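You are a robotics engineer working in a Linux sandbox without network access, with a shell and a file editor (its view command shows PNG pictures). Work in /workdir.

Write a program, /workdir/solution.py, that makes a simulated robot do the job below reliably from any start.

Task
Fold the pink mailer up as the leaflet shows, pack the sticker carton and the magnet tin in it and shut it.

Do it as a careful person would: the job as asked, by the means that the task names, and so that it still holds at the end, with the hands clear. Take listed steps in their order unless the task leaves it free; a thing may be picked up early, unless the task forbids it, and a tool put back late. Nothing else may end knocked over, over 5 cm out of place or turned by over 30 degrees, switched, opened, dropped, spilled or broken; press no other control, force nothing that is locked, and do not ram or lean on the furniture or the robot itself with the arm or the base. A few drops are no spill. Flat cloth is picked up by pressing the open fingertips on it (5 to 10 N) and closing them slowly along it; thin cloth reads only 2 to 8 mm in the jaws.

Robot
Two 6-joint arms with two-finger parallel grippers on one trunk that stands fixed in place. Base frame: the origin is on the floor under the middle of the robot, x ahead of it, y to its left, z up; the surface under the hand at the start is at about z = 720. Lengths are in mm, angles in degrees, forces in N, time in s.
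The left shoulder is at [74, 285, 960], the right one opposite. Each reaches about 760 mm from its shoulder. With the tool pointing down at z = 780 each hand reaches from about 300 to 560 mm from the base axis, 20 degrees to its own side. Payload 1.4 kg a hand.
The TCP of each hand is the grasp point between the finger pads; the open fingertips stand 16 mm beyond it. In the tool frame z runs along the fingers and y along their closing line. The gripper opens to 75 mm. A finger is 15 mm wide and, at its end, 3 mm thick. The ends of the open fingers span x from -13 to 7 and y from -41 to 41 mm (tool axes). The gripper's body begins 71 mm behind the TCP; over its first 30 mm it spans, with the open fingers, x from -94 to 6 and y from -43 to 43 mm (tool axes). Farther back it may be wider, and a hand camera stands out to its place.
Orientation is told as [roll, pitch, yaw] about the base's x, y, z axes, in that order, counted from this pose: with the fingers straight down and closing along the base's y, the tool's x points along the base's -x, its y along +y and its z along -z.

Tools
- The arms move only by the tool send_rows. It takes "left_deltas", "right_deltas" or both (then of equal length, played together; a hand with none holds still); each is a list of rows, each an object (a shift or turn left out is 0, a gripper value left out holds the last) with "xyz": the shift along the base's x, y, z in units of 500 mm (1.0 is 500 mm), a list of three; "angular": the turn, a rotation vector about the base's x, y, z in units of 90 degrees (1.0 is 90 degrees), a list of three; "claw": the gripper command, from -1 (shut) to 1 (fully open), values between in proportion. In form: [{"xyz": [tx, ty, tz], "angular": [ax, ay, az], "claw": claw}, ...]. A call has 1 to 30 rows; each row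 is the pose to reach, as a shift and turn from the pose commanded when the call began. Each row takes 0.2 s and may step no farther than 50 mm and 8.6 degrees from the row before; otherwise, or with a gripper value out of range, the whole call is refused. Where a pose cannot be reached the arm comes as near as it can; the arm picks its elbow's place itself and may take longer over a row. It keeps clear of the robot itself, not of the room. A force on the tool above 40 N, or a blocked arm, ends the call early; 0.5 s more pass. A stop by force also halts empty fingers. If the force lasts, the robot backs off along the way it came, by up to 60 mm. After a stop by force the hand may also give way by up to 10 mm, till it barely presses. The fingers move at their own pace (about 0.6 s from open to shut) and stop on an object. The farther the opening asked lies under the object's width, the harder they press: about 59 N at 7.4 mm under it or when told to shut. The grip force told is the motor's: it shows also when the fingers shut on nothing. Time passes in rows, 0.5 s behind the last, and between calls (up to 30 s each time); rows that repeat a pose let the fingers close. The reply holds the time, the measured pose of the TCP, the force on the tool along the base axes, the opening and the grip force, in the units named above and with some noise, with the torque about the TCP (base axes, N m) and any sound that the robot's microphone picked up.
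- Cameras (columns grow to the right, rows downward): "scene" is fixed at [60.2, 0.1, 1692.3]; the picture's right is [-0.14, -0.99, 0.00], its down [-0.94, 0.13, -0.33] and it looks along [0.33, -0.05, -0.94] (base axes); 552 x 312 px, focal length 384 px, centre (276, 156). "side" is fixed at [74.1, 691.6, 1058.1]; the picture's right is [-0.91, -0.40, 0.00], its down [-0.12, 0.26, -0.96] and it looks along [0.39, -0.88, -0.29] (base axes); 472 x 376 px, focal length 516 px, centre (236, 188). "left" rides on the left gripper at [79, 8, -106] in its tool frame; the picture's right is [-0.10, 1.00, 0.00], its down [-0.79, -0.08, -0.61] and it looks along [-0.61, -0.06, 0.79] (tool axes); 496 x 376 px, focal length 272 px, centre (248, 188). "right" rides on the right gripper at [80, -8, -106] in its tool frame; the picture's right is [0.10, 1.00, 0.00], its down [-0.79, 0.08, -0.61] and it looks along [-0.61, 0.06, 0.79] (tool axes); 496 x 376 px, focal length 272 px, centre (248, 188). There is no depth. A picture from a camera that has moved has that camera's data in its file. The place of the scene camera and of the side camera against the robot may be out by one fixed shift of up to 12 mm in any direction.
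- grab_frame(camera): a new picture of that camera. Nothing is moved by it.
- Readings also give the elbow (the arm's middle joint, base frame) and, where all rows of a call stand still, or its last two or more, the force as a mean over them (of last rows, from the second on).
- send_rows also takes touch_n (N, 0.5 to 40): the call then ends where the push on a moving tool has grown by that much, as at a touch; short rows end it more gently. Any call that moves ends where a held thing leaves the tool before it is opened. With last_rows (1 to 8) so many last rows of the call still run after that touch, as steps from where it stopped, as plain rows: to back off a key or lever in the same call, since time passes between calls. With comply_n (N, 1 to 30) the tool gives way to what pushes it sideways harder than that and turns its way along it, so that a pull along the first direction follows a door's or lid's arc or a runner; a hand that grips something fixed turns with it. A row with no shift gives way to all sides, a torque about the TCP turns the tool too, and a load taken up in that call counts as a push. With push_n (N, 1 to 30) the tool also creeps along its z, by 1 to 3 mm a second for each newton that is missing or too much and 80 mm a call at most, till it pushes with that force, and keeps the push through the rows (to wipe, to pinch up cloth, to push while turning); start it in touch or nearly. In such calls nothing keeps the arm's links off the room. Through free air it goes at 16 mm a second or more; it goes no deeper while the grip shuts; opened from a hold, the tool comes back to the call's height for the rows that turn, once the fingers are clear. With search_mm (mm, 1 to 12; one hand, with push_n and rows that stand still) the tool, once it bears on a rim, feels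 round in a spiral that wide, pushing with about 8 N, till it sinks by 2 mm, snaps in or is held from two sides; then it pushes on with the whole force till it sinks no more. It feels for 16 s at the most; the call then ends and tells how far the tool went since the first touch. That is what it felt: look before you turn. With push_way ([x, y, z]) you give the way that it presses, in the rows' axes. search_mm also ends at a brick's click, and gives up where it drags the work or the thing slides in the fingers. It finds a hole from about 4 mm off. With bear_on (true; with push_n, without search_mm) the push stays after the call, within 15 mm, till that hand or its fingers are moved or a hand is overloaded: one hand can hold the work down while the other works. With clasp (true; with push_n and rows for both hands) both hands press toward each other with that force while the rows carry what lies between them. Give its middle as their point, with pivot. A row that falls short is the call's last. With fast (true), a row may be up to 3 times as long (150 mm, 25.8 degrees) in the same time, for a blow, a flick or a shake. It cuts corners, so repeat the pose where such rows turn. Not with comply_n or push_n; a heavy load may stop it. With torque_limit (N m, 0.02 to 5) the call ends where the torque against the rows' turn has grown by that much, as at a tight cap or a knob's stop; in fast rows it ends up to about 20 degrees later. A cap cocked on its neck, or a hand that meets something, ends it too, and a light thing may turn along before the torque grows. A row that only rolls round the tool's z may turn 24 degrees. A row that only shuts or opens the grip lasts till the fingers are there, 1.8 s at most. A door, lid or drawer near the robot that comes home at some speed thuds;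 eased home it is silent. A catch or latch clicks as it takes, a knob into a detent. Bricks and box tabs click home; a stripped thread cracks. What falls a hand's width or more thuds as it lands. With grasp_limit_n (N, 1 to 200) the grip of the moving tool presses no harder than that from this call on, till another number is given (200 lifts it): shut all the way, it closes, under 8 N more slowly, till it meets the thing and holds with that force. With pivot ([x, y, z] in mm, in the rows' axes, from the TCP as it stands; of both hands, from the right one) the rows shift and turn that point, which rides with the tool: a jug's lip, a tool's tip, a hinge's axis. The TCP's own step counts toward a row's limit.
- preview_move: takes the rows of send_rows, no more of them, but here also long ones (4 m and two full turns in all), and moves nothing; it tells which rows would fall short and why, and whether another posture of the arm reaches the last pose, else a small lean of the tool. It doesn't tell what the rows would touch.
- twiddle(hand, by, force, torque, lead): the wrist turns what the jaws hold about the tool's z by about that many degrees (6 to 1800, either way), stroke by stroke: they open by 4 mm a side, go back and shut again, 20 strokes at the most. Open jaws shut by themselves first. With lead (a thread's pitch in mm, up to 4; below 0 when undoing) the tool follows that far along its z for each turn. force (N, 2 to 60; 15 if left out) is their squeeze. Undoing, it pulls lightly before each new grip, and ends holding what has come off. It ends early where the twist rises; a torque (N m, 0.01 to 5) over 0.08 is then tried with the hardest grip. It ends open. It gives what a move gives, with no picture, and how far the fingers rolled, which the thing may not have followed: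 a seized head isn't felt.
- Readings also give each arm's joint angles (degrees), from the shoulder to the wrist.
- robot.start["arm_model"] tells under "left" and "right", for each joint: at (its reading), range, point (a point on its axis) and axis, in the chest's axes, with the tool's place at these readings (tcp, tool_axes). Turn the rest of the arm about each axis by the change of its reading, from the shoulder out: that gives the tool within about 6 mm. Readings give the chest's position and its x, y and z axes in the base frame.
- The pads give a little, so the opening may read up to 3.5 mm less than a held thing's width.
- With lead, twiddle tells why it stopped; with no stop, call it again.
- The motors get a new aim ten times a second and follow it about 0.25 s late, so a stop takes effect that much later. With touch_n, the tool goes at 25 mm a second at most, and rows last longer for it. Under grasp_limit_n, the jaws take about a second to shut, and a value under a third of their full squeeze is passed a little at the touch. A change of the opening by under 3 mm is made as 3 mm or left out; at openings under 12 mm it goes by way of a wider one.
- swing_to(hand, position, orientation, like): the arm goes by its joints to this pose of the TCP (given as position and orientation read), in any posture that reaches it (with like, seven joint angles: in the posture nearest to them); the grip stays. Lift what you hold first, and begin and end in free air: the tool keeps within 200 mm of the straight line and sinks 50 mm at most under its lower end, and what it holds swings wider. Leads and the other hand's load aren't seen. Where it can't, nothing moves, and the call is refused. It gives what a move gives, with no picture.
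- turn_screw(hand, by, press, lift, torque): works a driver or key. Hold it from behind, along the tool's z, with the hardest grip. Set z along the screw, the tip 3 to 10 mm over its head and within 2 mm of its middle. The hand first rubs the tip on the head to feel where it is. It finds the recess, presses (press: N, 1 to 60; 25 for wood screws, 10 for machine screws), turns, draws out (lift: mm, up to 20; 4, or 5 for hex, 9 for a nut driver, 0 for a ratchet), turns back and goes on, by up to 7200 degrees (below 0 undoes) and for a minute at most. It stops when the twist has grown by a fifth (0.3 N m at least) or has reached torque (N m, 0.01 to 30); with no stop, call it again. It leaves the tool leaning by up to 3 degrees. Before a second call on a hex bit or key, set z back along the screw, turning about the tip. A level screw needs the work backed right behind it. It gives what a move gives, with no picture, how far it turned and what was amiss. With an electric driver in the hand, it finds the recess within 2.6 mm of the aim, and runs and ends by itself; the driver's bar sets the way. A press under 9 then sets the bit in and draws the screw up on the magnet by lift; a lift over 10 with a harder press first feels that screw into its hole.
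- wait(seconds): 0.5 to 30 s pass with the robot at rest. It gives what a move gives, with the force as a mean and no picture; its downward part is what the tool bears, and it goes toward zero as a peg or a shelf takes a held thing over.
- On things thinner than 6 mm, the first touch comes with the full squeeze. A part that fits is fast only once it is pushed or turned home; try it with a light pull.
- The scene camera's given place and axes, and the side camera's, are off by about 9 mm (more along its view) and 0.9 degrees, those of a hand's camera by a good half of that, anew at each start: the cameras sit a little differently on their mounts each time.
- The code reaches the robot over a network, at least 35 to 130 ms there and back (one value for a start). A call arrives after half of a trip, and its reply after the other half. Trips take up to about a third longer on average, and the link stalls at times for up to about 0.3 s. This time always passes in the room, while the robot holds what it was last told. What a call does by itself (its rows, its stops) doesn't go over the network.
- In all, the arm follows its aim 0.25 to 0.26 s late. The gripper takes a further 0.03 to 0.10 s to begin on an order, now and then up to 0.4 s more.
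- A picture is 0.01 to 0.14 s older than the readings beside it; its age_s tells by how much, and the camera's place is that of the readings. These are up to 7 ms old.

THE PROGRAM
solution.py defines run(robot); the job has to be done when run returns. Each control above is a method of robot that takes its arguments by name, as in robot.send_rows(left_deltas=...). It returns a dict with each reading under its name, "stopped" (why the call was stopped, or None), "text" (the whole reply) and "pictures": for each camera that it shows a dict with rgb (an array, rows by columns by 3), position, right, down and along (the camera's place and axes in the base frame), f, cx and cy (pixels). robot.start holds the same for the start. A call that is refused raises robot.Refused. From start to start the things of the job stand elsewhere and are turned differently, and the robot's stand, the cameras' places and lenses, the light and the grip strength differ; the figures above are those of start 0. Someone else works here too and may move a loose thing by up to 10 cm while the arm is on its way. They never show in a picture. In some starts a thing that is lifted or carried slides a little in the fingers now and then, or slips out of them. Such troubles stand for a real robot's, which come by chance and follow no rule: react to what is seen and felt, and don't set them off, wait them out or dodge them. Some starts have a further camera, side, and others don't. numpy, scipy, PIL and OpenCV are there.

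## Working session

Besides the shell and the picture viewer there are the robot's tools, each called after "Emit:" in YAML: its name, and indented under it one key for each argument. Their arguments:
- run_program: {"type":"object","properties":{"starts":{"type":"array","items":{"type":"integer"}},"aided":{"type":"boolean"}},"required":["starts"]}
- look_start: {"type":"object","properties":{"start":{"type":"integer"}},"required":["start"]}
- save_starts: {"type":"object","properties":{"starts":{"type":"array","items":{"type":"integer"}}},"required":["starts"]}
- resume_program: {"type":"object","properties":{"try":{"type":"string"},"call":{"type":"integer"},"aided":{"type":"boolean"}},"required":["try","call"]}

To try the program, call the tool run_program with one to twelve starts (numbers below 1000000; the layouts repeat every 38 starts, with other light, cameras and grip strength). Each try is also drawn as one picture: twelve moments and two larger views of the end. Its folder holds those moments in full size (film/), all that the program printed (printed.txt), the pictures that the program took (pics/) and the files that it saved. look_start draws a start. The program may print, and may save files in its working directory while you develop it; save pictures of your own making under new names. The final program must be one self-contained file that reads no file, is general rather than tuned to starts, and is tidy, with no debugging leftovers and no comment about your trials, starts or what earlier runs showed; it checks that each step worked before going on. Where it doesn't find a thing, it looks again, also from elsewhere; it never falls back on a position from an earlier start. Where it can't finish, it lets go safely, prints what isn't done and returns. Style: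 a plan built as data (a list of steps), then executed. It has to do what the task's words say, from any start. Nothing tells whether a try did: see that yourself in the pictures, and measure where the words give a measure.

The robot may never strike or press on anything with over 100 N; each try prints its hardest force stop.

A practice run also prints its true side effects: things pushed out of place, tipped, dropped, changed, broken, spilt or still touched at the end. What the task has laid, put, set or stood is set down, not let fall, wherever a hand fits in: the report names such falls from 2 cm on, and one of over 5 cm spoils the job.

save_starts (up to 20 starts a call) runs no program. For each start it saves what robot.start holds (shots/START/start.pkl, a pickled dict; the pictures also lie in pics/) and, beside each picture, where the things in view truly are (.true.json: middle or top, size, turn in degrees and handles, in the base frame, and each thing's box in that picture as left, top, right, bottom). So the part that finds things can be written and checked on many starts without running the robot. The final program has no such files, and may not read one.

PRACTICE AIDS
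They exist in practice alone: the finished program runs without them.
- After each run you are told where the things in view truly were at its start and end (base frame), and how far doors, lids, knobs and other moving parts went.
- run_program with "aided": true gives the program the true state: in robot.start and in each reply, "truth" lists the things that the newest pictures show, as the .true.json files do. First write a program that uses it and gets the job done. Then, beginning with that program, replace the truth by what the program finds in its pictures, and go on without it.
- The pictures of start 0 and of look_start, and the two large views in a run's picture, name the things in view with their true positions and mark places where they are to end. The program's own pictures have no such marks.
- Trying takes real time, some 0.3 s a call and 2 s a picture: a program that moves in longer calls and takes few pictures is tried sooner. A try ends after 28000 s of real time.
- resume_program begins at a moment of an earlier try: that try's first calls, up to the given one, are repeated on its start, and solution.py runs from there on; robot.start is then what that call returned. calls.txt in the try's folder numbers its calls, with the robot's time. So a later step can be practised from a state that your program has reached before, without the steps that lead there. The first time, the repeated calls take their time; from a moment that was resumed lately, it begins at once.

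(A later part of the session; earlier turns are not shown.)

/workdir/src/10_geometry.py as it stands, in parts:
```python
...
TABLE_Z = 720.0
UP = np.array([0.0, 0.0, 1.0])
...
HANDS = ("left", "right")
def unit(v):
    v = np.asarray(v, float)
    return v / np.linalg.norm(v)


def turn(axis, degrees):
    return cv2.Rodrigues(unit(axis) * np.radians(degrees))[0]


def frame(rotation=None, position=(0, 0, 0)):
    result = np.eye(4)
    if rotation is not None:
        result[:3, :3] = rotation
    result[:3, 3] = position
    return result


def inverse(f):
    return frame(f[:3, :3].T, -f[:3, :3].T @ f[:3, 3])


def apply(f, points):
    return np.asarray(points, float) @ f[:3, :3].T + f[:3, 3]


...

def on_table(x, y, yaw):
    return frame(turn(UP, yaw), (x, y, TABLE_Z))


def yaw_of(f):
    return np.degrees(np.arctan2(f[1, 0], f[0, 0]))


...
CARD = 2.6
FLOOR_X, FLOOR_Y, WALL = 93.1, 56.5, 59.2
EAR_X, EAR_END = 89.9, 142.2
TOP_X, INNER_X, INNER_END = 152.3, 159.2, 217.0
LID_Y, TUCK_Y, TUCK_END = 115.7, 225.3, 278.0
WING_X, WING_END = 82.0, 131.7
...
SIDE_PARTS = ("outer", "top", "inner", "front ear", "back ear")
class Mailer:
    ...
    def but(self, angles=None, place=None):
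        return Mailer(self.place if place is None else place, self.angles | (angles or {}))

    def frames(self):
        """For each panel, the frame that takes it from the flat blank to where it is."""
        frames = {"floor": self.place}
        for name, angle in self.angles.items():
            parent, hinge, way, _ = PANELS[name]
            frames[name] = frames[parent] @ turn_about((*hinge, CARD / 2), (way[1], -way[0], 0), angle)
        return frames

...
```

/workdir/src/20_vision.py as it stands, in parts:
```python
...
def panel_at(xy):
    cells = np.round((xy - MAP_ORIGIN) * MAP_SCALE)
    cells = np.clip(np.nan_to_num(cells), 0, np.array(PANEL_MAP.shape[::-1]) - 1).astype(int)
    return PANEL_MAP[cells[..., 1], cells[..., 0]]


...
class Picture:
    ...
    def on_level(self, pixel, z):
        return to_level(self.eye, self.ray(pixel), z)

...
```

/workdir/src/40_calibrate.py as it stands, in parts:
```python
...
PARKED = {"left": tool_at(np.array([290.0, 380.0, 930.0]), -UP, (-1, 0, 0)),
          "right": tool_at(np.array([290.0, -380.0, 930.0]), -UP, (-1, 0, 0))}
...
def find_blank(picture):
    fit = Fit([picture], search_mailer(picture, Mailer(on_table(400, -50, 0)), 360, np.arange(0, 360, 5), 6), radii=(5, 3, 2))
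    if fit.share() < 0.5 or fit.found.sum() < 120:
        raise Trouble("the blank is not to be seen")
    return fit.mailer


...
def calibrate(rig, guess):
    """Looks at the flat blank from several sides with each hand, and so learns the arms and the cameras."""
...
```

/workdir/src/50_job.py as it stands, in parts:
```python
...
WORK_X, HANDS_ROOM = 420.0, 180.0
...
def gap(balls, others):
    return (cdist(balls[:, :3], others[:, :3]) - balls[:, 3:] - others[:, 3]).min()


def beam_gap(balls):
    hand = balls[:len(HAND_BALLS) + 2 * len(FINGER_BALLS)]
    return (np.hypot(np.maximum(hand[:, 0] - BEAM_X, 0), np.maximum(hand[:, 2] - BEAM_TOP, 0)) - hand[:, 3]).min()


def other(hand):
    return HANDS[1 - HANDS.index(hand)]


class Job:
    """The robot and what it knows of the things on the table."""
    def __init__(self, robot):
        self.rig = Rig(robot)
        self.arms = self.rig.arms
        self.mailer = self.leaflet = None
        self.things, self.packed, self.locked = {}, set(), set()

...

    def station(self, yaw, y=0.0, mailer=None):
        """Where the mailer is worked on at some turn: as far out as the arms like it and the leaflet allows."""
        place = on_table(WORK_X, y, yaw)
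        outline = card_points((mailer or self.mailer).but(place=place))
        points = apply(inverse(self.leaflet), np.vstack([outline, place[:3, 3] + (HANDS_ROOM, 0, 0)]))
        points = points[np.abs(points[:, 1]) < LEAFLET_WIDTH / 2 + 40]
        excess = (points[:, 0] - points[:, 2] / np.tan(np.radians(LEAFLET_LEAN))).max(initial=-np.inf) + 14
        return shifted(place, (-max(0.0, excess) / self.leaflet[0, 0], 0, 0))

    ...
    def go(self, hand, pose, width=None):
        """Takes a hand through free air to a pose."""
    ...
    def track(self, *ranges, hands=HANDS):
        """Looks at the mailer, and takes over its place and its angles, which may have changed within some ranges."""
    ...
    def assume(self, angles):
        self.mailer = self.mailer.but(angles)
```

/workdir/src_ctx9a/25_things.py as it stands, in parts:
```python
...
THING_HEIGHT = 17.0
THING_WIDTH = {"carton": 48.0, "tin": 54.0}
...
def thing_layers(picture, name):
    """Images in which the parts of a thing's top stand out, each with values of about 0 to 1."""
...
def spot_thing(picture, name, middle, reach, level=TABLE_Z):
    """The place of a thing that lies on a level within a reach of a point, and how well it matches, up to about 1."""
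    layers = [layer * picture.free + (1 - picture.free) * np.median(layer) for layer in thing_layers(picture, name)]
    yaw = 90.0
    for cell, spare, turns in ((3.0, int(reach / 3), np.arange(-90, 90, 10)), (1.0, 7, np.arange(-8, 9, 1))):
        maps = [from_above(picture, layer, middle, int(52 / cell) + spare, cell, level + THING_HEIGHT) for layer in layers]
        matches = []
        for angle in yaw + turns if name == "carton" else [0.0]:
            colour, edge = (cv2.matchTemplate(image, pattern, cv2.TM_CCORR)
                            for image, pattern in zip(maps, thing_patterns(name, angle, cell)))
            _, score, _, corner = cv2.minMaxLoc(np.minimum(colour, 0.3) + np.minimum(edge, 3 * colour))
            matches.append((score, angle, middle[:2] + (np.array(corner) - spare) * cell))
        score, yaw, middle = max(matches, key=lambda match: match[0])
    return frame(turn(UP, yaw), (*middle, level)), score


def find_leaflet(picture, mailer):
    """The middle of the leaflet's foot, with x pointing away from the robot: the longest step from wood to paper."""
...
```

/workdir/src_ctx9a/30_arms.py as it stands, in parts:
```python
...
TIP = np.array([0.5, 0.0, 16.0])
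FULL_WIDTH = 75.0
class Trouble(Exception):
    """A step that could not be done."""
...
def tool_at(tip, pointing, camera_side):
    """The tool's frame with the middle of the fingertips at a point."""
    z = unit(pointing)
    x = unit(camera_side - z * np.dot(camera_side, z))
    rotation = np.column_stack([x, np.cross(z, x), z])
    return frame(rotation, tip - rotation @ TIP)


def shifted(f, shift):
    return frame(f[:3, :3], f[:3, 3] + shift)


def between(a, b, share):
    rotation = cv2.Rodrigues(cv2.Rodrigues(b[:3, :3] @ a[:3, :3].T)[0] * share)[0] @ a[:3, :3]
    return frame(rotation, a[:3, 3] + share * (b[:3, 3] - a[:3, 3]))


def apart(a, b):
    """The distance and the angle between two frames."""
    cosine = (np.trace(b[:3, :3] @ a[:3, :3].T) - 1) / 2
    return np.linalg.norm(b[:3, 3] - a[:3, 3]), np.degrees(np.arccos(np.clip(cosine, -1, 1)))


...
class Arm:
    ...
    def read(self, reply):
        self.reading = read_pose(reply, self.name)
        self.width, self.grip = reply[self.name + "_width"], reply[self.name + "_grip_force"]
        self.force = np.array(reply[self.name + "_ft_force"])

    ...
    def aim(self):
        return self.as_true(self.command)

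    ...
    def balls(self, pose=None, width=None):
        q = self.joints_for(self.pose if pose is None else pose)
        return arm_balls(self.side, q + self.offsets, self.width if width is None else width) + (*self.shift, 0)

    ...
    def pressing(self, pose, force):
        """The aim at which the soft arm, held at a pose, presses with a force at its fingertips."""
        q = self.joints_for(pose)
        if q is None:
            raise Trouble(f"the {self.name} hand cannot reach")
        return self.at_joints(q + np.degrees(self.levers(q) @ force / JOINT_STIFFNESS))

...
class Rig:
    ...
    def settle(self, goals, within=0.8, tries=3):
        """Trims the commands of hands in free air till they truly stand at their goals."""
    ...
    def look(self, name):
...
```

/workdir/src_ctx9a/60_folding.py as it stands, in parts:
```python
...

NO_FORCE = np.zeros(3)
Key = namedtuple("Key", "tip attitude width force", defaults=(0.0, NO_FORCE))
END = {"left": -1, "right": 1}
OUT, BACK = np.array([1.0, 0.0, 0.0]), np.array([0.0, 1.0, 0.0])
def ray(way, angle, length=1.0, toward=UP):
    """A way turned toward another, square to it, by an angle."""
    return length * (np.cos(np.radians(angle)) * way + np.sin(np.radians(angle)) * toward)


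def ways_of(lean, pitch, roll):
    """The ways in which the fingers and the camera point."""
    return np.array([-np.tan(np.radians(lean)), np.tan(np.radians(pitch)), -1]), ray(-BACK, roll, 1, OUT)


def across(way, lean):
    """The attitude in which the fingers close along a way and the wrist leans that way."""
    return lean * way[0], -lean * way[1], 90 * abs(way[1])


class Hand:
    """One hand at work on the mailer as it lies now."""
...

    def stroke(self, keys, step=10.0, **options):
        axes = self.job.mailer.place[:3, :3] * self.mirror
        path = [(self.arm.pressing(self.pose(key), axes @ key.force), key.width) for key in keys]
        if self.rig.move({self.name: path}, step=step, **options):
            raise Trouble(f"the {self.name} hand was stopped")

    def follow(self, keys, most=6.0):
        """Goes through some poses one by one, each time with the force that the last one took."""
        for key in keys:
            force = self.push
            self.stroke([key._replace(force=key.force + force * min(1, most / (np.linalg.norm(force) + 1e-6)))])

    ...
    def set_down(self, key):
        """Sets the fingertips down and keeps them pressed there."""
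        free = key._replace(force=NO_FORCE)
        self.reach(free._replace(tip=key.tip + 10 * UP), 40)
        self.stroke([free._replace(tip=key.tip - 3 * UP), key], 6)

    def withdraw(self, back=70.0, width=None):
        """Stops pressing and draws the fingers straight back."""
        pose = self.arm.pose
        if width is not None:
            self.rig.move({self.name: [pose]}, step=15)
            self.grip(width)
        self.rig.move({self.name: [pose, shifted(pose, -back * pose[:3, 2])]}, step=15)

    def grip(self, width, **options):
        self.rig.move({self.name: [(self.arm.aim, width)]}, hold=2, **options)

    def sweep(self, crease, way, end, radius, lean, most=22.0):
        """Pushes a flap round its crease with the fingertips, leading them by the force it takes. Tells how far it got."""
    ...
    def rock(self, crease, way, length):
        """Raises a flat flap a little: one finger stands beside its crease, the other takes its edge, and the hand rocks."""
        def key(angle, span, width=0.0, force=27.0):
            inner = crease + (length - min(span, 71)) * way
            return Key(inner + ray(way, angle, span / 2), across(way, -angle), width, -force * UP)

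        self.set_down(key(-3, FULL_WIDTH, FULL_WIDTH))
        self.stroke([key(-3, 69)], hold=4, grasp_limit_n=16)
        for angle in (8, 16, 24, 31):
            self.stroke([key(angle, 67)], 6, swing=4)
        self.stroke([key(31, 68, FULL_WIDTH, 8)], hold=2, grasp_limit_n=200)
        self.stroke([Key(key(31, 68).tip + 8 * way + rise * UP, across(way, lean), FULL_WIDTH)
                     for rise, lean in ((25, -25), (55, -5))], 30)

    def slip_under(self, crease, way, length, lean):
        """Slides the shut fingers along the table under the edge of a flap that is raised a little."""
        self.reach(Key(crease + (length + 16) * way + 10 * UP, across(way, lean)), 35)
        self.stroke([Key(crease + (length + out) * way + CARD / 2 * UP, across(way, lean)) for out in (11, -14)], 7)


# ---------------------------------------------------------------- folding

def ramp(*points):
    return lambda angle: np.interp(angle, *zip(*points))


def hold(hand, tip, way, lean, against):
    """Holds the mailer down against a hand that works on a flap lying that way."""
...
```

```bash
cd /workdir && python3 - <<'EOF'
s=open('src/60_folding.py').read()
i=s.index('# ---------------------------------------------------------------- folding')
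hand=s[:i].rstrip('\n')+'\n'
hand=hand.replace('''    def stroke(self, keys''','''    def look(self, *ranges):
        return self.job.track(*ranges, hands=(self.name,))

    def stroke(self, keys''')
hand=hand.replace('''    def withdraw(self''','''    def ease(self, force):
        """Keeps the fingertips where they are, pressing down with less force."""
        self.rig.move({self.name: [self.arm.pressing(self.arm.pose, -force * UP)]}, step=8)

    def withdraw(self''')
hand=hand.replace('''            self.grip(width)
        self.rig.move''','''            self.grip(width, grasp_limit_n=FULL_GRIP)
        self.rig.move''').replace('grasp_limit_n=200','grasp_limit_n=FULL_GRIP').replace('NO_FORCE = np.zeros(3)\n','NO_FORCE, FULL_GRIP = np.zeros(3), 200\n')
hand=hand.replace('''def ways_of(''','''def ramp(*points):
    return lambda angle: np.interp(angle, *zip(*points))


def ways_of(''')
open('src/60_hand.py','w').write(hand)
EOF
rm src/60_folding.py
cat > src/62_moving.py <<'EOF'

# ---------------------------------------------------------------- moving the mailer

def stands_at(job, goal, within=(20, 6)):
    return np.all(np.array(apart(job.mailer.place, goal)) < within)


def fingertip_pose(arm, tip):
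    """A pose with the fingertips at a point, leaning no more than the arm's reach asks for."""
    out = unit([tip[0] - 60, tip[1] - 300 * arm.side, 0])
    poses = {lean: tool_at(tip, ray(-UP, lean, 1, out) - (0, 0.2 * arm.side, 0), np.array([-1, 0.5 * arm.side, 0]))
             for lean in range(0, 36, 5)}
    return poses[max(poses, key=lambda lean: min(arm.margin(poses[lean]), 18) - lean / 20)]


def drag(job, goal):
    """Presses the fingertips of both hands on the flat blank and slides it to a place, clear of the leaflet."""
    places = [between(job.mailer.place, goal, share) for share in np.linspace(0, 1, 7)]
    places[1:] = [min(place, job.station(yaw_of(place), place[1, 3], place[0, 3]), key=lambda f: f[0, 3]) for place in places[1:]]
    surround = np.array([(0, 0), (16, 0), (-16, 0), (0, 16), (0, -16)])
    paths = {}
    for name, arm in job.arms.items():
        spots = [places[3][1, :3] * distance * arm.side + (0, 15, CARD) for distance in range(170, 50, -10)]
        spot = next((spot for spot in spots if panel_at(spot[:2] + surround).all()), spots[-1])
        first, last = (fingertip_pose(arm, apply(place, spot)) for place in (places[0], places[-1]))
        poses = [between(first, last, share) for share in np.linspace(0, 1, 7)]
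        paths[name] = [shifted(pose, apply(place, spot) - apply(pose, TIP)) for pose, place in zip(poses, places)]
    for name in HANDS:
        job.go(name, shifted(paths[name][0], 45 * UP), 0)
    rig = job.rig
    rig.move({name: [shifted(path[0], 10 * UP)] for name, path in paths.items()})
    rig.move({name: [job.arms[name].pressing(path[0], -12 * UP)] for name, path in paths.items()}, step=7)
    rig.move({name: [job.arms[name].pressing(pose, -12 * UP) for pose in path[1:]] for name, path in paths.items()}, step=12)
    for _ in range(2):
        rig.move({name: [shifted(arm.aim, (apply(paths[name][-1], TIP) - arm.tip) * (1, 1, 0))]
                  for name, arm in job.arms.items()}, step=10)
    rig.move({name: [arm.pose, shifted(arm.pose, 45 * UP)] for name, arm in job.arms.items()})
    job.mailer = job.mailer.but(place=places[-1])


def slide_blank(job, goal):
    """Drags the flat blank to a place, stroke by stroke."""
    for _ in range(8):
        if stands_at(job, goal):
            return
        share = 1 / np.ceil((np.array(apart(job.mailer.place, goal)) / (150, 48)).max())
        drag(job, between(job.mailer.place, goal, share))
        job.track()
    raise Trouble("the blank does not follow the fingers")


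def take_front(job, hand, goal, lean):
    """Takes the raised front wall and sets the mailer to a place with it. Tells how the hand then holds it."""
    mailer, front = job.mailer, job.mailer.angles["front"]
    key = Key(40 * OUT - FLOOR_Y * BACK + ray(-BACK, front, 39), (lean, 87 - front, 90), 0.5)
    hand.reach(key._replace(width=36), 55)
    hand.grip(0.5)
    job.rig.move({hand.name: [shifted(hand.pose(key, between(mailer.place, goal, share)), UP)
                              for share in np.linspace(0, 1, 9)[1:]]}, step=15, swing=6)
    job.mailer = mailer.but(place=goal)
    job.rig.settle({hand.name: hand.pose(key)}, 1.5)
    return key


def hold_front(job, holder, goal):
    holder.stroke([take_front(job, holder, goal, 42)._replace(force=-15 * UP)], 6)


def bring(job, goal, within=(20, 6)):
    """Brings the mailer to a place: by its front wall once that stands."""
    if job.mailer.angles["front"] < 60:
        return slide_blank(job, goal)
    for _ in range(3):
        if stands_at(job, goal, within):
            return
        name = "left" if job.mailer.place[0, 0] + goal[0, 0] > -0.7 else "right"
        hand = Hand(job, name)
        job.go(other(name), PARKED[other(name)])
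        take_front(job, hand, goal, 12)
        hand.withdraw(60, 36)
        job.track()
    if not stands_at(job, goal, 2 * np.array(within)):
        raise Trouble("the mailer does not follow the hand")
EOF
cat > src/64_box.py <<'EOF'

# ---------------------------------------------------------------- folding the box

FACING = -90.0


def lay_crosswise(job):
    """Lays the mailer with its front toward one hand and its lid toward the other, and gives those hands."""
    end = -1 if job.mailer.place[0, 0] > 0 else 1
    bring(job, job.station(90 + 90 * end, 20 * end))
    return [Hand(job, name, end) for name in HANDS[::end]]


def hold(hand, tip, way, lean, against):
    """Holds the mailer down against a hand that works on a flap lying that way."""
    hand.set_down(Key(tip + CARD * UP, across(-way, lean), 0, against * way - 28 * UP))


def start_flap(job, hand, name, crease, way, length):
    """Sees to it that a flap stands off the table far enough for the fingertips to get under it."""
    for _ in range(4):
        if job.mailer.angles[name] > 8:
            return
        hand.rock(crease, way, length)
        job.assume({name: 12.0})
        job.track({name: range(0, 31, 6)})
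    raise Trouble(f"the {name} flap stays flat")


def lay_over(hand, crease, way, lean):
    """Pushes a wall over till it lies nearly flat on the floor, so that it springs back to upright."""
    hand.sweep(crease, way, 166, ramp((0, 50), (60, 45)), lean, most=24)
    hand.stroke([Key(crease + ray(way, angle, 45), across(way, lean(angle))) for angle in range(160, 50, -20)], 9)


def raise_front(job):
    worker, holder = lay_crosswise(job)
    crease, way = np.array([25, -FLOOR_Y, 0]), -BACK
    start_flap(job, worker, "front", crease, way, WALL)
    hold(holder, np.array([25, 28, 0]), way, 30, 3)
    worker.slip_under(crease, way, WALL, 50)
    lay_over(worker, crease, way, ramp((20, 50), (80, 38)))
    job.assume({"front": 90.0, "left front ear": -42.0, "right front ear": -42.0})
    worker.withdraw()
    holder.withdraw()


def raise_back(job):
    holder, worker = lay_crosswise(job)
    crease, way, attitude = np.array([25, FLOOR_Y, 0]), BACK, across(BACK, 45)
    if job.mailer.angles["back"] < 8:
        start_flap(job, worker, "tuck", np.array([25, TUCK_Y, 0]), way, TUCK_END - TUCK_Y)
    hold(holder, np.array([25, -16, 0]), way, 15, 6)
    worker.slip_under(crease, way, TUCK_END - FLOOR_Y - 3, 45)
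    if job.mailer.angles["back"] < 40:
        worker.sweep(crease, way, 95, ramp((0, 200), (30, 190), (60, 165)), ramp((0, 45)))
        worker.stroke([Key(crease + ray(way, angle, radius), attitude) for angle, radius in ((60, 165), (25, 165), (10, 110))], 20)
    worker.stroke([Key(crease + ray(way, 15, 50), attitude)], 15)
    lay_over(worker, crease, way, ramp((0, 45)))
    worker.stroke([Key(crease + out * way + 25 * UP, attitude) for out in (110, 200)], 20)
    job.assume({"back": 80.0, "lid": -30.0})
    holder.withdraw(90)


def fold_ear(job, hand, wall):
    """Pushes an ear round, low down so that its wall is not tilted, till it lies nearly against the wall."""
    name, away = f"{hand.name} {wall} ear", BACK if wall == "back" else -BACK
    hinge = EAR_X * OUT + FLOOR_Y * away + ray(away, job.mailer.angles[wall], 14)

    def key(angle, force=0.0, off=7.0, radius=38.0):
        attitudes = ((50, 0, 0), (50, 30, -25), (32, 40, 25)) if wall == "back" else ((45, 15, 20), (45, 10, -20), (45, 10, -20))
        attitude = [np.interp(angle, (0, 90, 160), column) for column in zip(*attitudes)]
        push = ray(OUT, angle + 90, 1, -away)
        return Key(hinge + ray(OUT, angle, radius, -away) - off * push, attitude, 0, force * push)

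    splay = (EAR_END - EAR_X) * np.sin(np.radians(max(0, -job.mailer.angles[name])))
    outside = key(0, off=splay + 25, radius=27)
    hand.reach(outside if wall == "back" else outside._replace(attitude=(38, 10, 80)))
    hand.stroke([key(0, 0.5, 15, 30)] + [key(angle, 0.5 + angle / 100) for angle in range(16, 161, 16)])
    hand.stroke([key(angle) for angle in (140, 120, 100, 80, 60)] + [key(55, off=35)], 15)
    job.assume({name: 85.0})


def ears_out(job, side):
    return [wall for wall in ("back", "front") if job.mailer.angles[f"{side} {wall} ear"] < 70]


def fold_ears(job, side):
    bring(job, job.station(FACING))
    worker, holder = Hand(job, side), Hand(job, other(side))
    holder.set_down(Key(np.array([42, -12, CARD]), (0, 18, 0), 30, -25 * UP))
    for wall in ears_out(job, side):
        fold_ear(job, worker, wall)
    worker.withdraw()
    holder.withdraw()


def hold_ear(job, holder):
    """Takes a back ear, stands the back wall upright with it and presses the mailer down."""
    angle, crease = job.mailer.angles[f"{holder.name} back ear"], FLOOR_Y * BACK + CARD / 2 * UP

    def key(wall, width, force=NO_FORCE, lean=0.0):
        tip = turn(OUT, wall - 90) @ (EAR_X * OUT + ray(OUT, angle, 34, -BACK) + CARD / 2 * UP)
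        return Key(crease + tip, (lean, wall - 70, 90 - angle), width, force)

    wall = min(job.mailer.angles["back"], 86)
    holder.reach(key(wall, 26), 70)
    holder.stroke([key(wall, 0.5)], hold=3)
    holder.stroke([key(90, 0.5, -3 * UP), key(90, 0.5, -22 * UP, -3)], 6, swing=4)
    job.assume({"back": 90.0})


def cup(outer, roll, radius, slack=0.0, width=None, lean=None, force=NO_FORCE):
    """The key with one fingertip on the side's inner wall and the other behind its outer wall, or at a width and lean."""
    inner = FLOOR_X * OUT + ray(OUT, outer, WALL) + ray(OUT, outer + np.clip(roll - 20, 0, 90), INNER_X - TOP_X)
    inner += ray(OUT, outer + roll, radius) + ray(OUT, outer + roll - 90, CARD / 2) + CARD / 2 * UP
    if width is None:
        span = (FLOOR_X + CARD / 2) * OUT + ray(OUT, outer, min(27, inner[2] - 2)) - inner
        width, lean = np.linalg.norm(span) + slack, np.degrees(np.arctan2(-span[2], span[0]))
    return Key(inner + ray(OUT, -lean, width / 2), (lean, 12, 0), width, force)


def peel(hand, crease, way, length):
    """Creases a flat flap by the friction of the shut fingertips on its edge, so that it stays raised a little."""
    attitude = across(way, 4)
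    hand.set_down(Key(crease + (length + 11) * way, attitude, 0, -5 * UP))
    edge = crease + (length + 2.5) * way
    hand.stroke([Key(edge, attitude, 0, force) for force in (-3 * way - 5 * UP, -8 * way - 5 * UP, -8 * way)], 7)
    for angles in ((5, 10, 18), (28, 38), (48, 58)):
        hand.stroke([Key(crease + ray(way, angle, length + 2.5), attitude, 0, ray(way, angle, -9) + ray(way, angle + 90, 1.5))
                     for angle in angles], 7)
    hand.stroke([Key(crease + ray(way, angle, length + out), attitude) for angle, out in ((56, 6), (40, 22))], 12)


def side_end(job, side):
    """Where the middle of a side's free edge is, in that side's mirrored frame."""
    return np.array([END[side], 1, 1]) * apply(inverse(job.mailer.place) @ job.mailer.frames()[f"{side} inner"],
                                               (END[side] * INNER_END, 0, 0))


def side_ranges(side):
    return {f"{side} outer": (0, 15, 30, 45, 60, 75, 90), f"{side} top": (0, 25, 55, 90), f"{side} inner": (0, 25, 55, 90)}


def roll_side(job, hand, holder):
    """Raises a side's outer wall, rolls its inner wall over the ears and pushes the tabs into their slots."""
    def astride(width, height, down=0.0):
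        return Key(np.array([FLOOR_X + CARD / 2 - width / 2, 0, height]), (0, 12, 0), 0, -down * UP)

    crease = (TOP_X + INNER_X) / 2 * OUT
    for _ in range(4):
        if side_end(job, hand.name)[2] < 7:
            peel(hand, crease, OUT, 61)
            job.assume({f"{hand.name} top": 10.0, f"{hand.name} inner": 10.0})
            hand.look({f"{hand.name} {part}": (0, 8, 16, 24) for part in ("top", "inner")})
    hand.slip_under(crease, OUT, 61, 50)
    hand.stroke([cup(8, 30, 34, 0, 0, 50, -OUT), cup(25, 30, 32, 0, 0, 50, -2 * OUT)])
    hand.follow([cup(50, 35, 29, 0, 0, 52), cup(68, 40, 26, 0, 30, 55), cup(80, 45, 26, 0, 55, 55), cup(86, 60, 29, 0, 68, 55)]
                + [cup(*values) for values in ((87, 75, 33, 6), (87, 90, 37, 4), (87, 105, 41), (88, 120, 44), (89, 135, 47),
                                               (90, 150, 48))])
    hand.stroke([astride(32, 15, 3)._replace(width=32)])
    hand.stroke([astride(14, 15)._replace(width=32)])
    holder.ease(8)
    hand.grip(0, grasp_limit_n=30)
    hand.grip(0, grasp_limit_n=13)
    clicks = job.rig.clicks
    for down in (10, 16, 21, 26, 31):
        hand.stroke([astride(9.5, 8, down)])
        if job.rig.clicks > clicks or hand.tip[2] < 4:
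            break
    hand.withdraw(68, 20)
    job.assume({f"{hand.name} {part}": 90.0 for part in SIDE_PARTS})


def fold_side(job, side):
    bring(job, job.station(FACING))
    worker, holder = Hand(job, side), Hand(job, other(side))
    clicks = job.rig.clicks
    if holder.name in job.locked:
        holder.set_down(Key(np.array([30, -12, CARD]), (12, 18, 0), 0, -2 * OUT - 27 * UP))
    else:
        hold_ear(job, holder)
    worker.look()
    roll_side(job, worker, holder)
    job.go(side, PARKED[side])
    holder.withdraw(80, None if holder.name in job.locked else 24)
    job.track(side_ranges(side))
    if side_end(job, side)[2] < 25 and side_end(job, side)[0] < FLOOR_X + 10:
        for along in (0, -30, 30):
            worker.set_down(Key(np.array([88.5, along, 63]), (0, 12, 0), 0, -20 * UP))
            worker.withdraw(30)
            if job.rig.clicks >= clicks + 2:
                job.assume({f"{side} {part}": 90.0 for part in SIDE_PARTS})
                job.locked.add(side)
                break
EOF
cat > src/66_lid.py <<'EOF'

# ---------------------------------------------------------------- the lid

LID_RANGES = {"back": range(60, 101, 10), "lid": range(-60, 31, 10)}


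def lid_axes(job, angle=None):
    """The middle of the lid's hinge, the way from there along the lid, and the way its inside faces."""
    back, lid = job.mailer.angles["back"], job.mailer.angles["lid"] if angle is None else angle
    return FLOOR_Y * BACK + CARD / 2 * UP + ray(BACK, back, WALL), ray(BACK, back + lid), ray(BACK, back + lid + 90)


@contextlib.contextmanager
def turned_toward(job, side):
    """One hand holds the mailer by its front wall, turned a little toward the other hand, which is given."""
    worker, holder = Hand(job, side), Hand(job, other(side))
    job.go(side, PARKED[side])
    hold_front(job, holder, job.station(FACING - 14 * END[side], 0, WORK_X - 7))
    worker.look(LID_RANGES)
    yield worker
    job.go(side, PARKED[side])
    holder.withdraw(60, 30)


def fold_tuck(job):
    """Takes the tuck flap from the side and turns it over, letting the lid give way backward."""
    def key(lid, tuck, width=0.5):
        hinge, along, inward = lid_axes(job, lid)
        radial = ray(along, tuck, 1, inward)
        return Key(hinge + (TUCK_Y - LID_Y) * along + 27 * radial + 52 * OUT,
                   (-ray(radial, 60, 1, OUT), ray(radial, 150, 1, OUT)), width)

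    with turned_toward(job, "right") as hand:
        lid, tuck = job.mailer.angles["lid"], job.mailer.angles["tuck"]
        hand.reach(key(lid, tuck, 40), 50)
        hand.grip(0.5)
        for angles in np.linspace((lid, tuck), (-55, 130), 7)[1:]:
            hand.stroke([key(*angles)], 12, swing=6)
        hand.stroke([key(*angles) for angles in np.linspace((-55, 130), (-15, 70), 5)[1:]], 12, swing=6)
        job.assume({"lid": -25.0, "tuck": 65.0})
        hand.withdraw(60, 30)


def bend_wing(job, hand):
    """Takes a wing by its edge and turns it in."""
    def key(angle, width=0.5):
        radial = ray(OUT, angle, 1, inward)
        slant = np.interp(angle, (0, 90), (20, 10))
        return Key(hinge + 60 * along + WING_X * OUT + 25 * radial,
                   (-ray(radial, slant, 1, along), -ray(radial, slant + 90, 1, along)), width)

    hinge, along, inward = lid_axes(job)
    name = f"{hand.name} wing"
    hand.reach(key(job.mailer.angles[name], 36), 50)
    hand.grip(0.5)
    for angles in np.linspace(job.mailer.angles[name], 118, 9)[1:].reshape(-1, 2):
        hand.stroke([key(angle) for angle in angles], 12, swing=7)
    hand.stroke([key(angle) for angle in np.linspace(118, 62, 5)[1:]], 12, swing=7)
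    job.assume({name: 58.0})
    hand.withdraw(60, 30)


def flatten_wing(job, hand):
    """Pushes a half folded wing over with one finger while the other passes behind the lid, and squeezes it flat."""
    def key(out, depth, width, push=0.0, lift=0.0):
        return Key(hinge + 42 * along + out * OUT + (depth - width / 2) * inward,
                   (-ray(OUT, 13, 1, along), -ray(OUT, 103, 1, along)), width, lift * inward - push * OUT)

    hinge, along, inward = lid_axes(job)
    name = f"{hand.name} wing"
    hand.reach(key(WING_X + 12 + 32 / np.tan(np.radians(job.mailer.angles[name])), 30, 52), 50)
    for values in ((95, 31, 52, 4, 1), (82, 31, 52, 6, 0.5), (68, 28, 46, 6), (56, 24, 36, 6), (46, 20, 28, 6)):
        hand.stroke([key(*values)])
    hand.grip(10)
    job.assume({name: 90.0})
    hand.stroke([key(50, 50, 70)], hold=2)
    hand.stroke([key(120, 50, 70)], 15)


def fold_wing(job, side):
    name = f"{side} wing"
    with turned_toward(job, side) as hand:
        if job.mailer.angles[name] < 45:
            bend_wing(job, hand)
            hand.look(LID_RANGES, {name: range(0, 101, 10)})
        if job.mailer.angles[name] >= 45:
            flatten_wing(job, hand)


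def gape_of(job):
    return 180 - job.mailer.angles["back"] - job.mailer.angles["lid"]


def shut_lid(job):
    """Swings the lid over with one finger, bends the tuck flap in with the other and presses the lid home."""
    def key(gape, reach, slope, width=FULL_WIDTH, down=0.0, back=0.0, lift=0.0):
        hinge, along, inward = lid_axes(job, 180 - gape - job.mailer.angles["back"])
        pointing = ray(along, slope + 90, 1, inward)
        return Key(hinge + reach * along - (CARD / 2 + lift) * inward + ray(along, slope, width / 2, inward) - 2.5 * pointing,
                   (ray(pointing, 25, 1, -OUT), OUT), width, down * inward - back * along)

    def swung(gape, **more):
        return key(gape, 97, gape - np.interp(gape, (40, 80), (14, 0)), **more)

    bring(job, job.station(FACING - 27), (20, 5))
    hand, holder = Hand(job, "right"), Hand(job, "left")
    holder.set_down(Key(np.array([88.7, 3, 64]), (44, 10, 0), 0, -23 * UP))
    hand.look()
    gape = gape_of(job)
    hand.reach(swung(gape, lift=np.interp(gape, (70, 115), (12, 22))), 70)
    for gapes in np.linspace(gape, 36, 8).reshape(-1, 2):
        hand.stroke([swung(gape, down=1.5) for gape in gapes])
    hand.stroke([key(36, 97, 40, 50, 1.5)], swing=6)
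    hand.stroke([key(36, 94, 60, 36, 1.5, 1)], swing=6)
    for gape, reach in ((36, 85), (35, 77), (27, 77), (19, 77)):
        hand.follow([key(gape, reach, 60, 36)], 4)
        job.rig.settle({hand.name: hand.pose(key(gape, reach, 60, 36))}, 2, 2)
    hand.stroke([key(18, 78, 42, 46, 2.5, 1), key(17, 80, 17, 62, 2.5)], swing=6)
    holder.withdraw()
    for gape, down in ((12, 3), (6, 3), (0, 4), (0, 12), (0, 22)):
        hand.stroke([key(gape, 82, gape, 62, down)])
    job.assume({"lid": 90.0, "tuck": 90.0})
    hand.withdraw(90)
EOF
cat > src/70_packing.py <<'EOF'

# ---------------------------------------------------------------- the carton and the tin

GRASP = tool_at(4.5 * UP, ray(-UP, 22, 1, OUT), -OUT)
THING_SIDE = {"carton": "left", "tin": "right"}
GENTLE_GRIP, GOOD_MATCH, ASIDE_Y = 8, 0.33, 385.0


def find_thing(job, name):
    """Looks for a thing all over the table, and from elsewhere if it is hidden."""
    for spot in (None, (260, 500, 960), (400, 330, 1020), (380, 130, 1020)):
        for hand in (THING_SIDE[name], other(THING_SIDE[name])):
            if spot is not None:
                job.go(hand, tool_at(np.multiply(spot, (1, job.arms[hand].side, 1)), (0.2, 0, -1), -OUT), FULL_WIDTH)
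            for camera in ("scene", hand):
                place, match = spot_thing(job.rig.look(camera), name, np.array([450.0, 0.0]), 600)
                if match > GOOD_MATCH:
                    job.things[name] = place
                    return place
            job.go(hand, PARKED[hand])
    raise Trouble(f"the {name} is not to be seen")


def best_grasp(job, name, place):
    """The hand and the turn of a thing's frame with which it is best taken."""
    def merit(option):
        hand, place = option
        pose, margin = place @ GRASP, min(job.arms[hand].margin(shifted(place @ GRASP, rise * UP)) for rise in (0, 85))
        if margin < 0:
            return margin - 100
        crowding = min(gap(job.arms[hand].balls(pose, THING_WIDTH[name] + 14), obstacles), 8) + min(beam_gap(job.arms[hand].balls(pose)), 0)
        return min(margin, 25) + 4 * crowding + 10 * (hand == THING_SIDE[name]) + 3 * place[0, 0]

    job.things.pop(name, None)
    obstacles = job.obstacles()
    job.things[name] = place
    return max(((hand, place @ frame(turn(UP, yaw))) for hand in HANDS for yaw in range(0, 360, 180 if name == "carton" else 20)),
               key=merit)


def level_at(job, place):
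    return TABLE_Z + CARD * (panel_at(apply(inverse(job.mailer.place), place[:3, 3])[:2]) == 1)


def carry(job, name, goal, height):
    """Takes a thing from wherever it lies, carries it at a height and sets it down at a place."""
    def move(*poses, **options):
        if job.rig.move({hand: list(poses)}, **options):
            raise Trouble(f"the {name} was lost or met something")

    def check_hold():
        if abs(arm.width - THING_WIDTH[name]) > 7:
            raise Trouble(f"the {name} is not in the fingers")

    hand, place = best_grasp(job, name, find_thing(job, name))
    job.go(other(hand), PARKED[other(hand)])
    for reach in (45, 15):
        job.go(hand, shifted(place @ GRASP, 80 * UP), FULL_WIDTH)
        seen, match = spot_thing(job.rig.look(hand), name, place[:3, 3], reach + 100, level_at(job, place))
        if match < GOOD_MATCH:
            raise Trouble(f"the {name} is no longer there")
        shift = np.linalg.norm(seen[:2, 3] - place[:2, 3])
        hand, place = best_grasp(job, name, seen)
        if shift < 8:
            break
    arm, grasp = job.arms[hand], place @ GRASP
    opening = FULL_WIDTH if place[2, 3] == TABLE_Z else THING_WIDTH[name] + 12
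    job.go(hand, shifted(grasp, 80 * UP), opening)
    move(shifted(grasp, 24 * UP), step=20)
    job.rig.settle({hand: shifted(grasp, 24 * UP)}, 1.5)
    move(shifted(arm.aim, -20 * UP), step=7)
    if arm.tip[2] > place[2, 3] + THING_HEIGHT - 3:
        raise Trouble(f"the fingers do not get round the {name}")
    job.rig.settle({hand: grasp}, 1.5, 2)
    move((arm.aim, 0), hold=4, grasp_limit_n=GENTLE_GRIP)
    check_hold()
    del job.things[name]
    job.carried = (hand, grasp)
    move(shifted(grasp, height * UP), step=15, carrying=True)
    check_hold()
    move(shifted(goal @ GRASP, height * UP), step=25, swing=6, carrying=True)
    check_hold()
    job.rig.settle({hand: shifted(goal @ GRASP, height * UP)}, 1.5)
    move(shifted(arm.aim, (10 - height) * UP), shifted(arm.aim, (-3 - height) * UP), step=8, carrying=True)
    check_hold()
    job.carried = None
    move((arm.aim, THING_WIDTH[name] + 10), hold=2, grasp_limit_n=FULL_GRIP)
    move(shifted(arm.aim, 90 * UP), step=20)
    return hand


def put_aside(job, name):
    """Sets a thing down where neither the blank nor the hands will come, unless it is there already."""
    if not is_aside(job, name, find_thing(job, name)):
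        goal = on_table(job.station(0)[0, 3] + 25, ASIDE_Y * job.arms[THING_SIDE[name]].side, 0)
        job.go(hand := carry(job, name, goal, 14), PARKED[hand])
        find_thing(job, name)


def is_aside(job, name, place=None):
    return name in job.things and abs(job.things[name][1, 3]) > ASIDE_Y - 25


def pack(job, name):
    bring(job, job.station(FACING), (40, 20))
    goal = job.mailer.place @ frame(turn(UP, 90), (36 * END[THING_SIDE[name]], 6, CARD))
    hand = carry(job, name, goal, 82)
    seen, match = spot_thing(job.rig.look(hand), name, goal[:3, 3], 40, goal[2, 3])
    if match > GOOD_MATCH and np.linalg.norm(seen[:2, 3] - goal[:2, 3]) < 11:
        job.packed.add(name)
EOF
cat > src/80_plan.py <<'EOF'

# ---------------------------------------------------------------- the plan

def survey(job):
    """Finds the blank, learns the arms and the cameras from it, and finds the leaflet."""
    for hand in HANDS:
        job.go(hand, PARKED[hand], FULL_WIDTH)
    job.mailer = calibrate(job.rig, find_blank(job.rig.look("scene")))
    job.leaflet = find_leaflet(job.rig.look("scene"), job.mailer)


def let_go(job):
    """Sets down what is carried, opens the hands and takes them clear."""
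    if job.carried:
        hand, pose = job.carried
        if job.arms[hand].width > 30:
            job.rig.move({hand: [shifted(pose, (job.arms[hand].pose[2, 3] - pose[2, 3]) * UP), pose]}, step=12)
        job.carried = None
    for name, arm in job.arms.items():
        job.rig.move({name: [arm.pose]}, step=15)
        job.rig.move({name: [(arm.aim, min(FULL_WIDTH, arm.width + 16))]}, hold=2, grasp_limit_n=FULL_GRIP)
    for name, arm in job.arms.items():
        if arm.tip[2] < TABLE_Z + 190:
            with contextlib.suppress(Trouble):
                job.rig.move({name: [shifted(arm.aim, -70 * arm.aim[:3, 2])]}, step=15)
    for name in HANDS:
        with contextlib.suppress(Trouble):
            job.go(name, PARKED[name])


def folded(name, least):
    return lambda job: job.mailer.angles[name] >= least


def ear_ranges(side):
    return [{f"{side} {wall} ear": range(-60, 151, 15)} for wall in ("front", "back")]


# A step: its name, what does it, the ranges in which to look for the angles that it changes, and what shows that it is done.
Step = namedtuple("Step", "name act ranges done tries", defaults=(4,))

PLAN = [
    Step("find the blank and the leaflet", survey, None, lambda job: job.leaflet is not None),
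    *[Step(f"put the {name} out of the way", partial(put_aside, name=name), None, partial(is_aside, name=name))
      for name in THING_SIDE],
    Step("raise the front wall", raise_front,
         [{"front": range(0, 131, 10)}] + [{f"{side} front ear": range(-75, 1, 15)} for side in HANDS], folded("front", 80)),
    Step("raise the back wall", raise_back,
         [{"back": range(0, 111, 10), "lid": range(-60, 16, 15)}], folded("back", 70)),
    *[Step(f"fold the {side} ears in", partial(fold_ears, side=side), [LID_RANGES] + ear_ranges(side),
           lambda job, side=side: not ears_out(job, side)) for side in HANDS[::-1]],
    *[Step(f"fold and lock the {side} side", partial(fold_side, side=side), [LID_RANGES],
           lambda job, side=side: side in job.locked) for side in HANDS[::-1]],
    Step("fold the left wing", partial(fold_wing, side="left"), [LID_RANGES, {"left wing": range(0, 121, 10)}],
         folded("left wing", 84)),
    Step("fold the tuck flap", fold_tuck, [LID_RANGES, {"tuck": range(0, 121, 10)}], folded("tuck", 52)),
    Step("fold the right wing", partial(fold_wing, side="right"), [LID_RANGES, {"right wing": range(0, 121, 10)}],
         folded("right wing", 84)),
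    *[Step(f"pack the {name}", partial(pack, name=name), [], lambda job, name=name: name in job.packed) for name in THING_SIDE],
    Step("shut the lid", shut_lid, [{"lid": range(-40, 96, 9), "tuck": (65, 90)}], lambda job: gape_of(job) < 6),
]


def carry_out(job, step):
    """Does a step and looks at what came of it, till it is done or its tries are used up."""
    for _ in range(step.tries):
        if step.done(job):
            break
        try:
            step.act(job)
        except (Trouble, job.rig.robot.Refused) as trouble:
            print(f"Trying to {step.name}: {trouble}")
            let_go(job)
        if step.ranges is not None:
            job.track(*step.ranges)
    return step.done(job)


def run(robot):
    job = Job(robot)
    for number, step in enumerate(PLAN):
        if not carry_out(job, step):
            print("Not done:", "; ".join(step.name for step in PLAN[number:]))
            break
    else:
        print("The mailer is folded, packed and shut.")
    let_go(job)
EOF
python3 - <<'EOF'
def sub(f,a,b,cnt=1):
    s=open(f).read(); assert a in s,(f,a); open(f,'w').write(s.replace(a,b,cnt))
sub('/workdir/src/50_job.py','def station(self, yaw, y=0.0, mailer=None):','def station(self, yaw, y=0.0, x=WORK_X):')
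sub('/workdir/src/50_job.py','on_table(WORK_X, y, yaw)','on_table(x, y, yaw)')
sub('/workdir/src/50_job.py','(mailer or self.mailer).but','self.mailer.but')
sub('/workdir/src/50_job.py','self.mailer = self.leaflet = None','self.mailer = self.leaflet = self.carried = None')
sub('/workdir/src/62_moving.py','[min(place, job.station(yaw_of(place), place[1, 3], place[0, 3]), key=lambda f: f[0, 3]) for place in places[1:]]','[job.station(yaw_of(place), place[1, 3], place[0, 3]) for place in places[1:]]')
sub('/workdir/src/25_things.py','''    layers = [layer * picture.free + (1 - picture.free) * np.median(layer) for layer in thing_layers(picture, name)]
''','''    pixels = np.stack(np.meshgrid(*map(np.arange, picture.free.shape[::-1])), -1)
    free = np.float32(picture.free * (picture.on_level(pixels, level)[..., 0] > 170))
    layers = [layer * free + (1 - free) * np.median(layer) for layer in thing_layers(picture, name)]
''')
sub('/workdir/src/70_packing.py','def is_aside(job, name, place=None):','def is_aside(job, name):')
sub('/workdir/src/70_packing.py','''    if not is_aside(job, name, find_thing(job, name)):''','''    find_thing(job, name)
    if not is_aside(job, name):''')
EOF
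```

```text
(no output)
```

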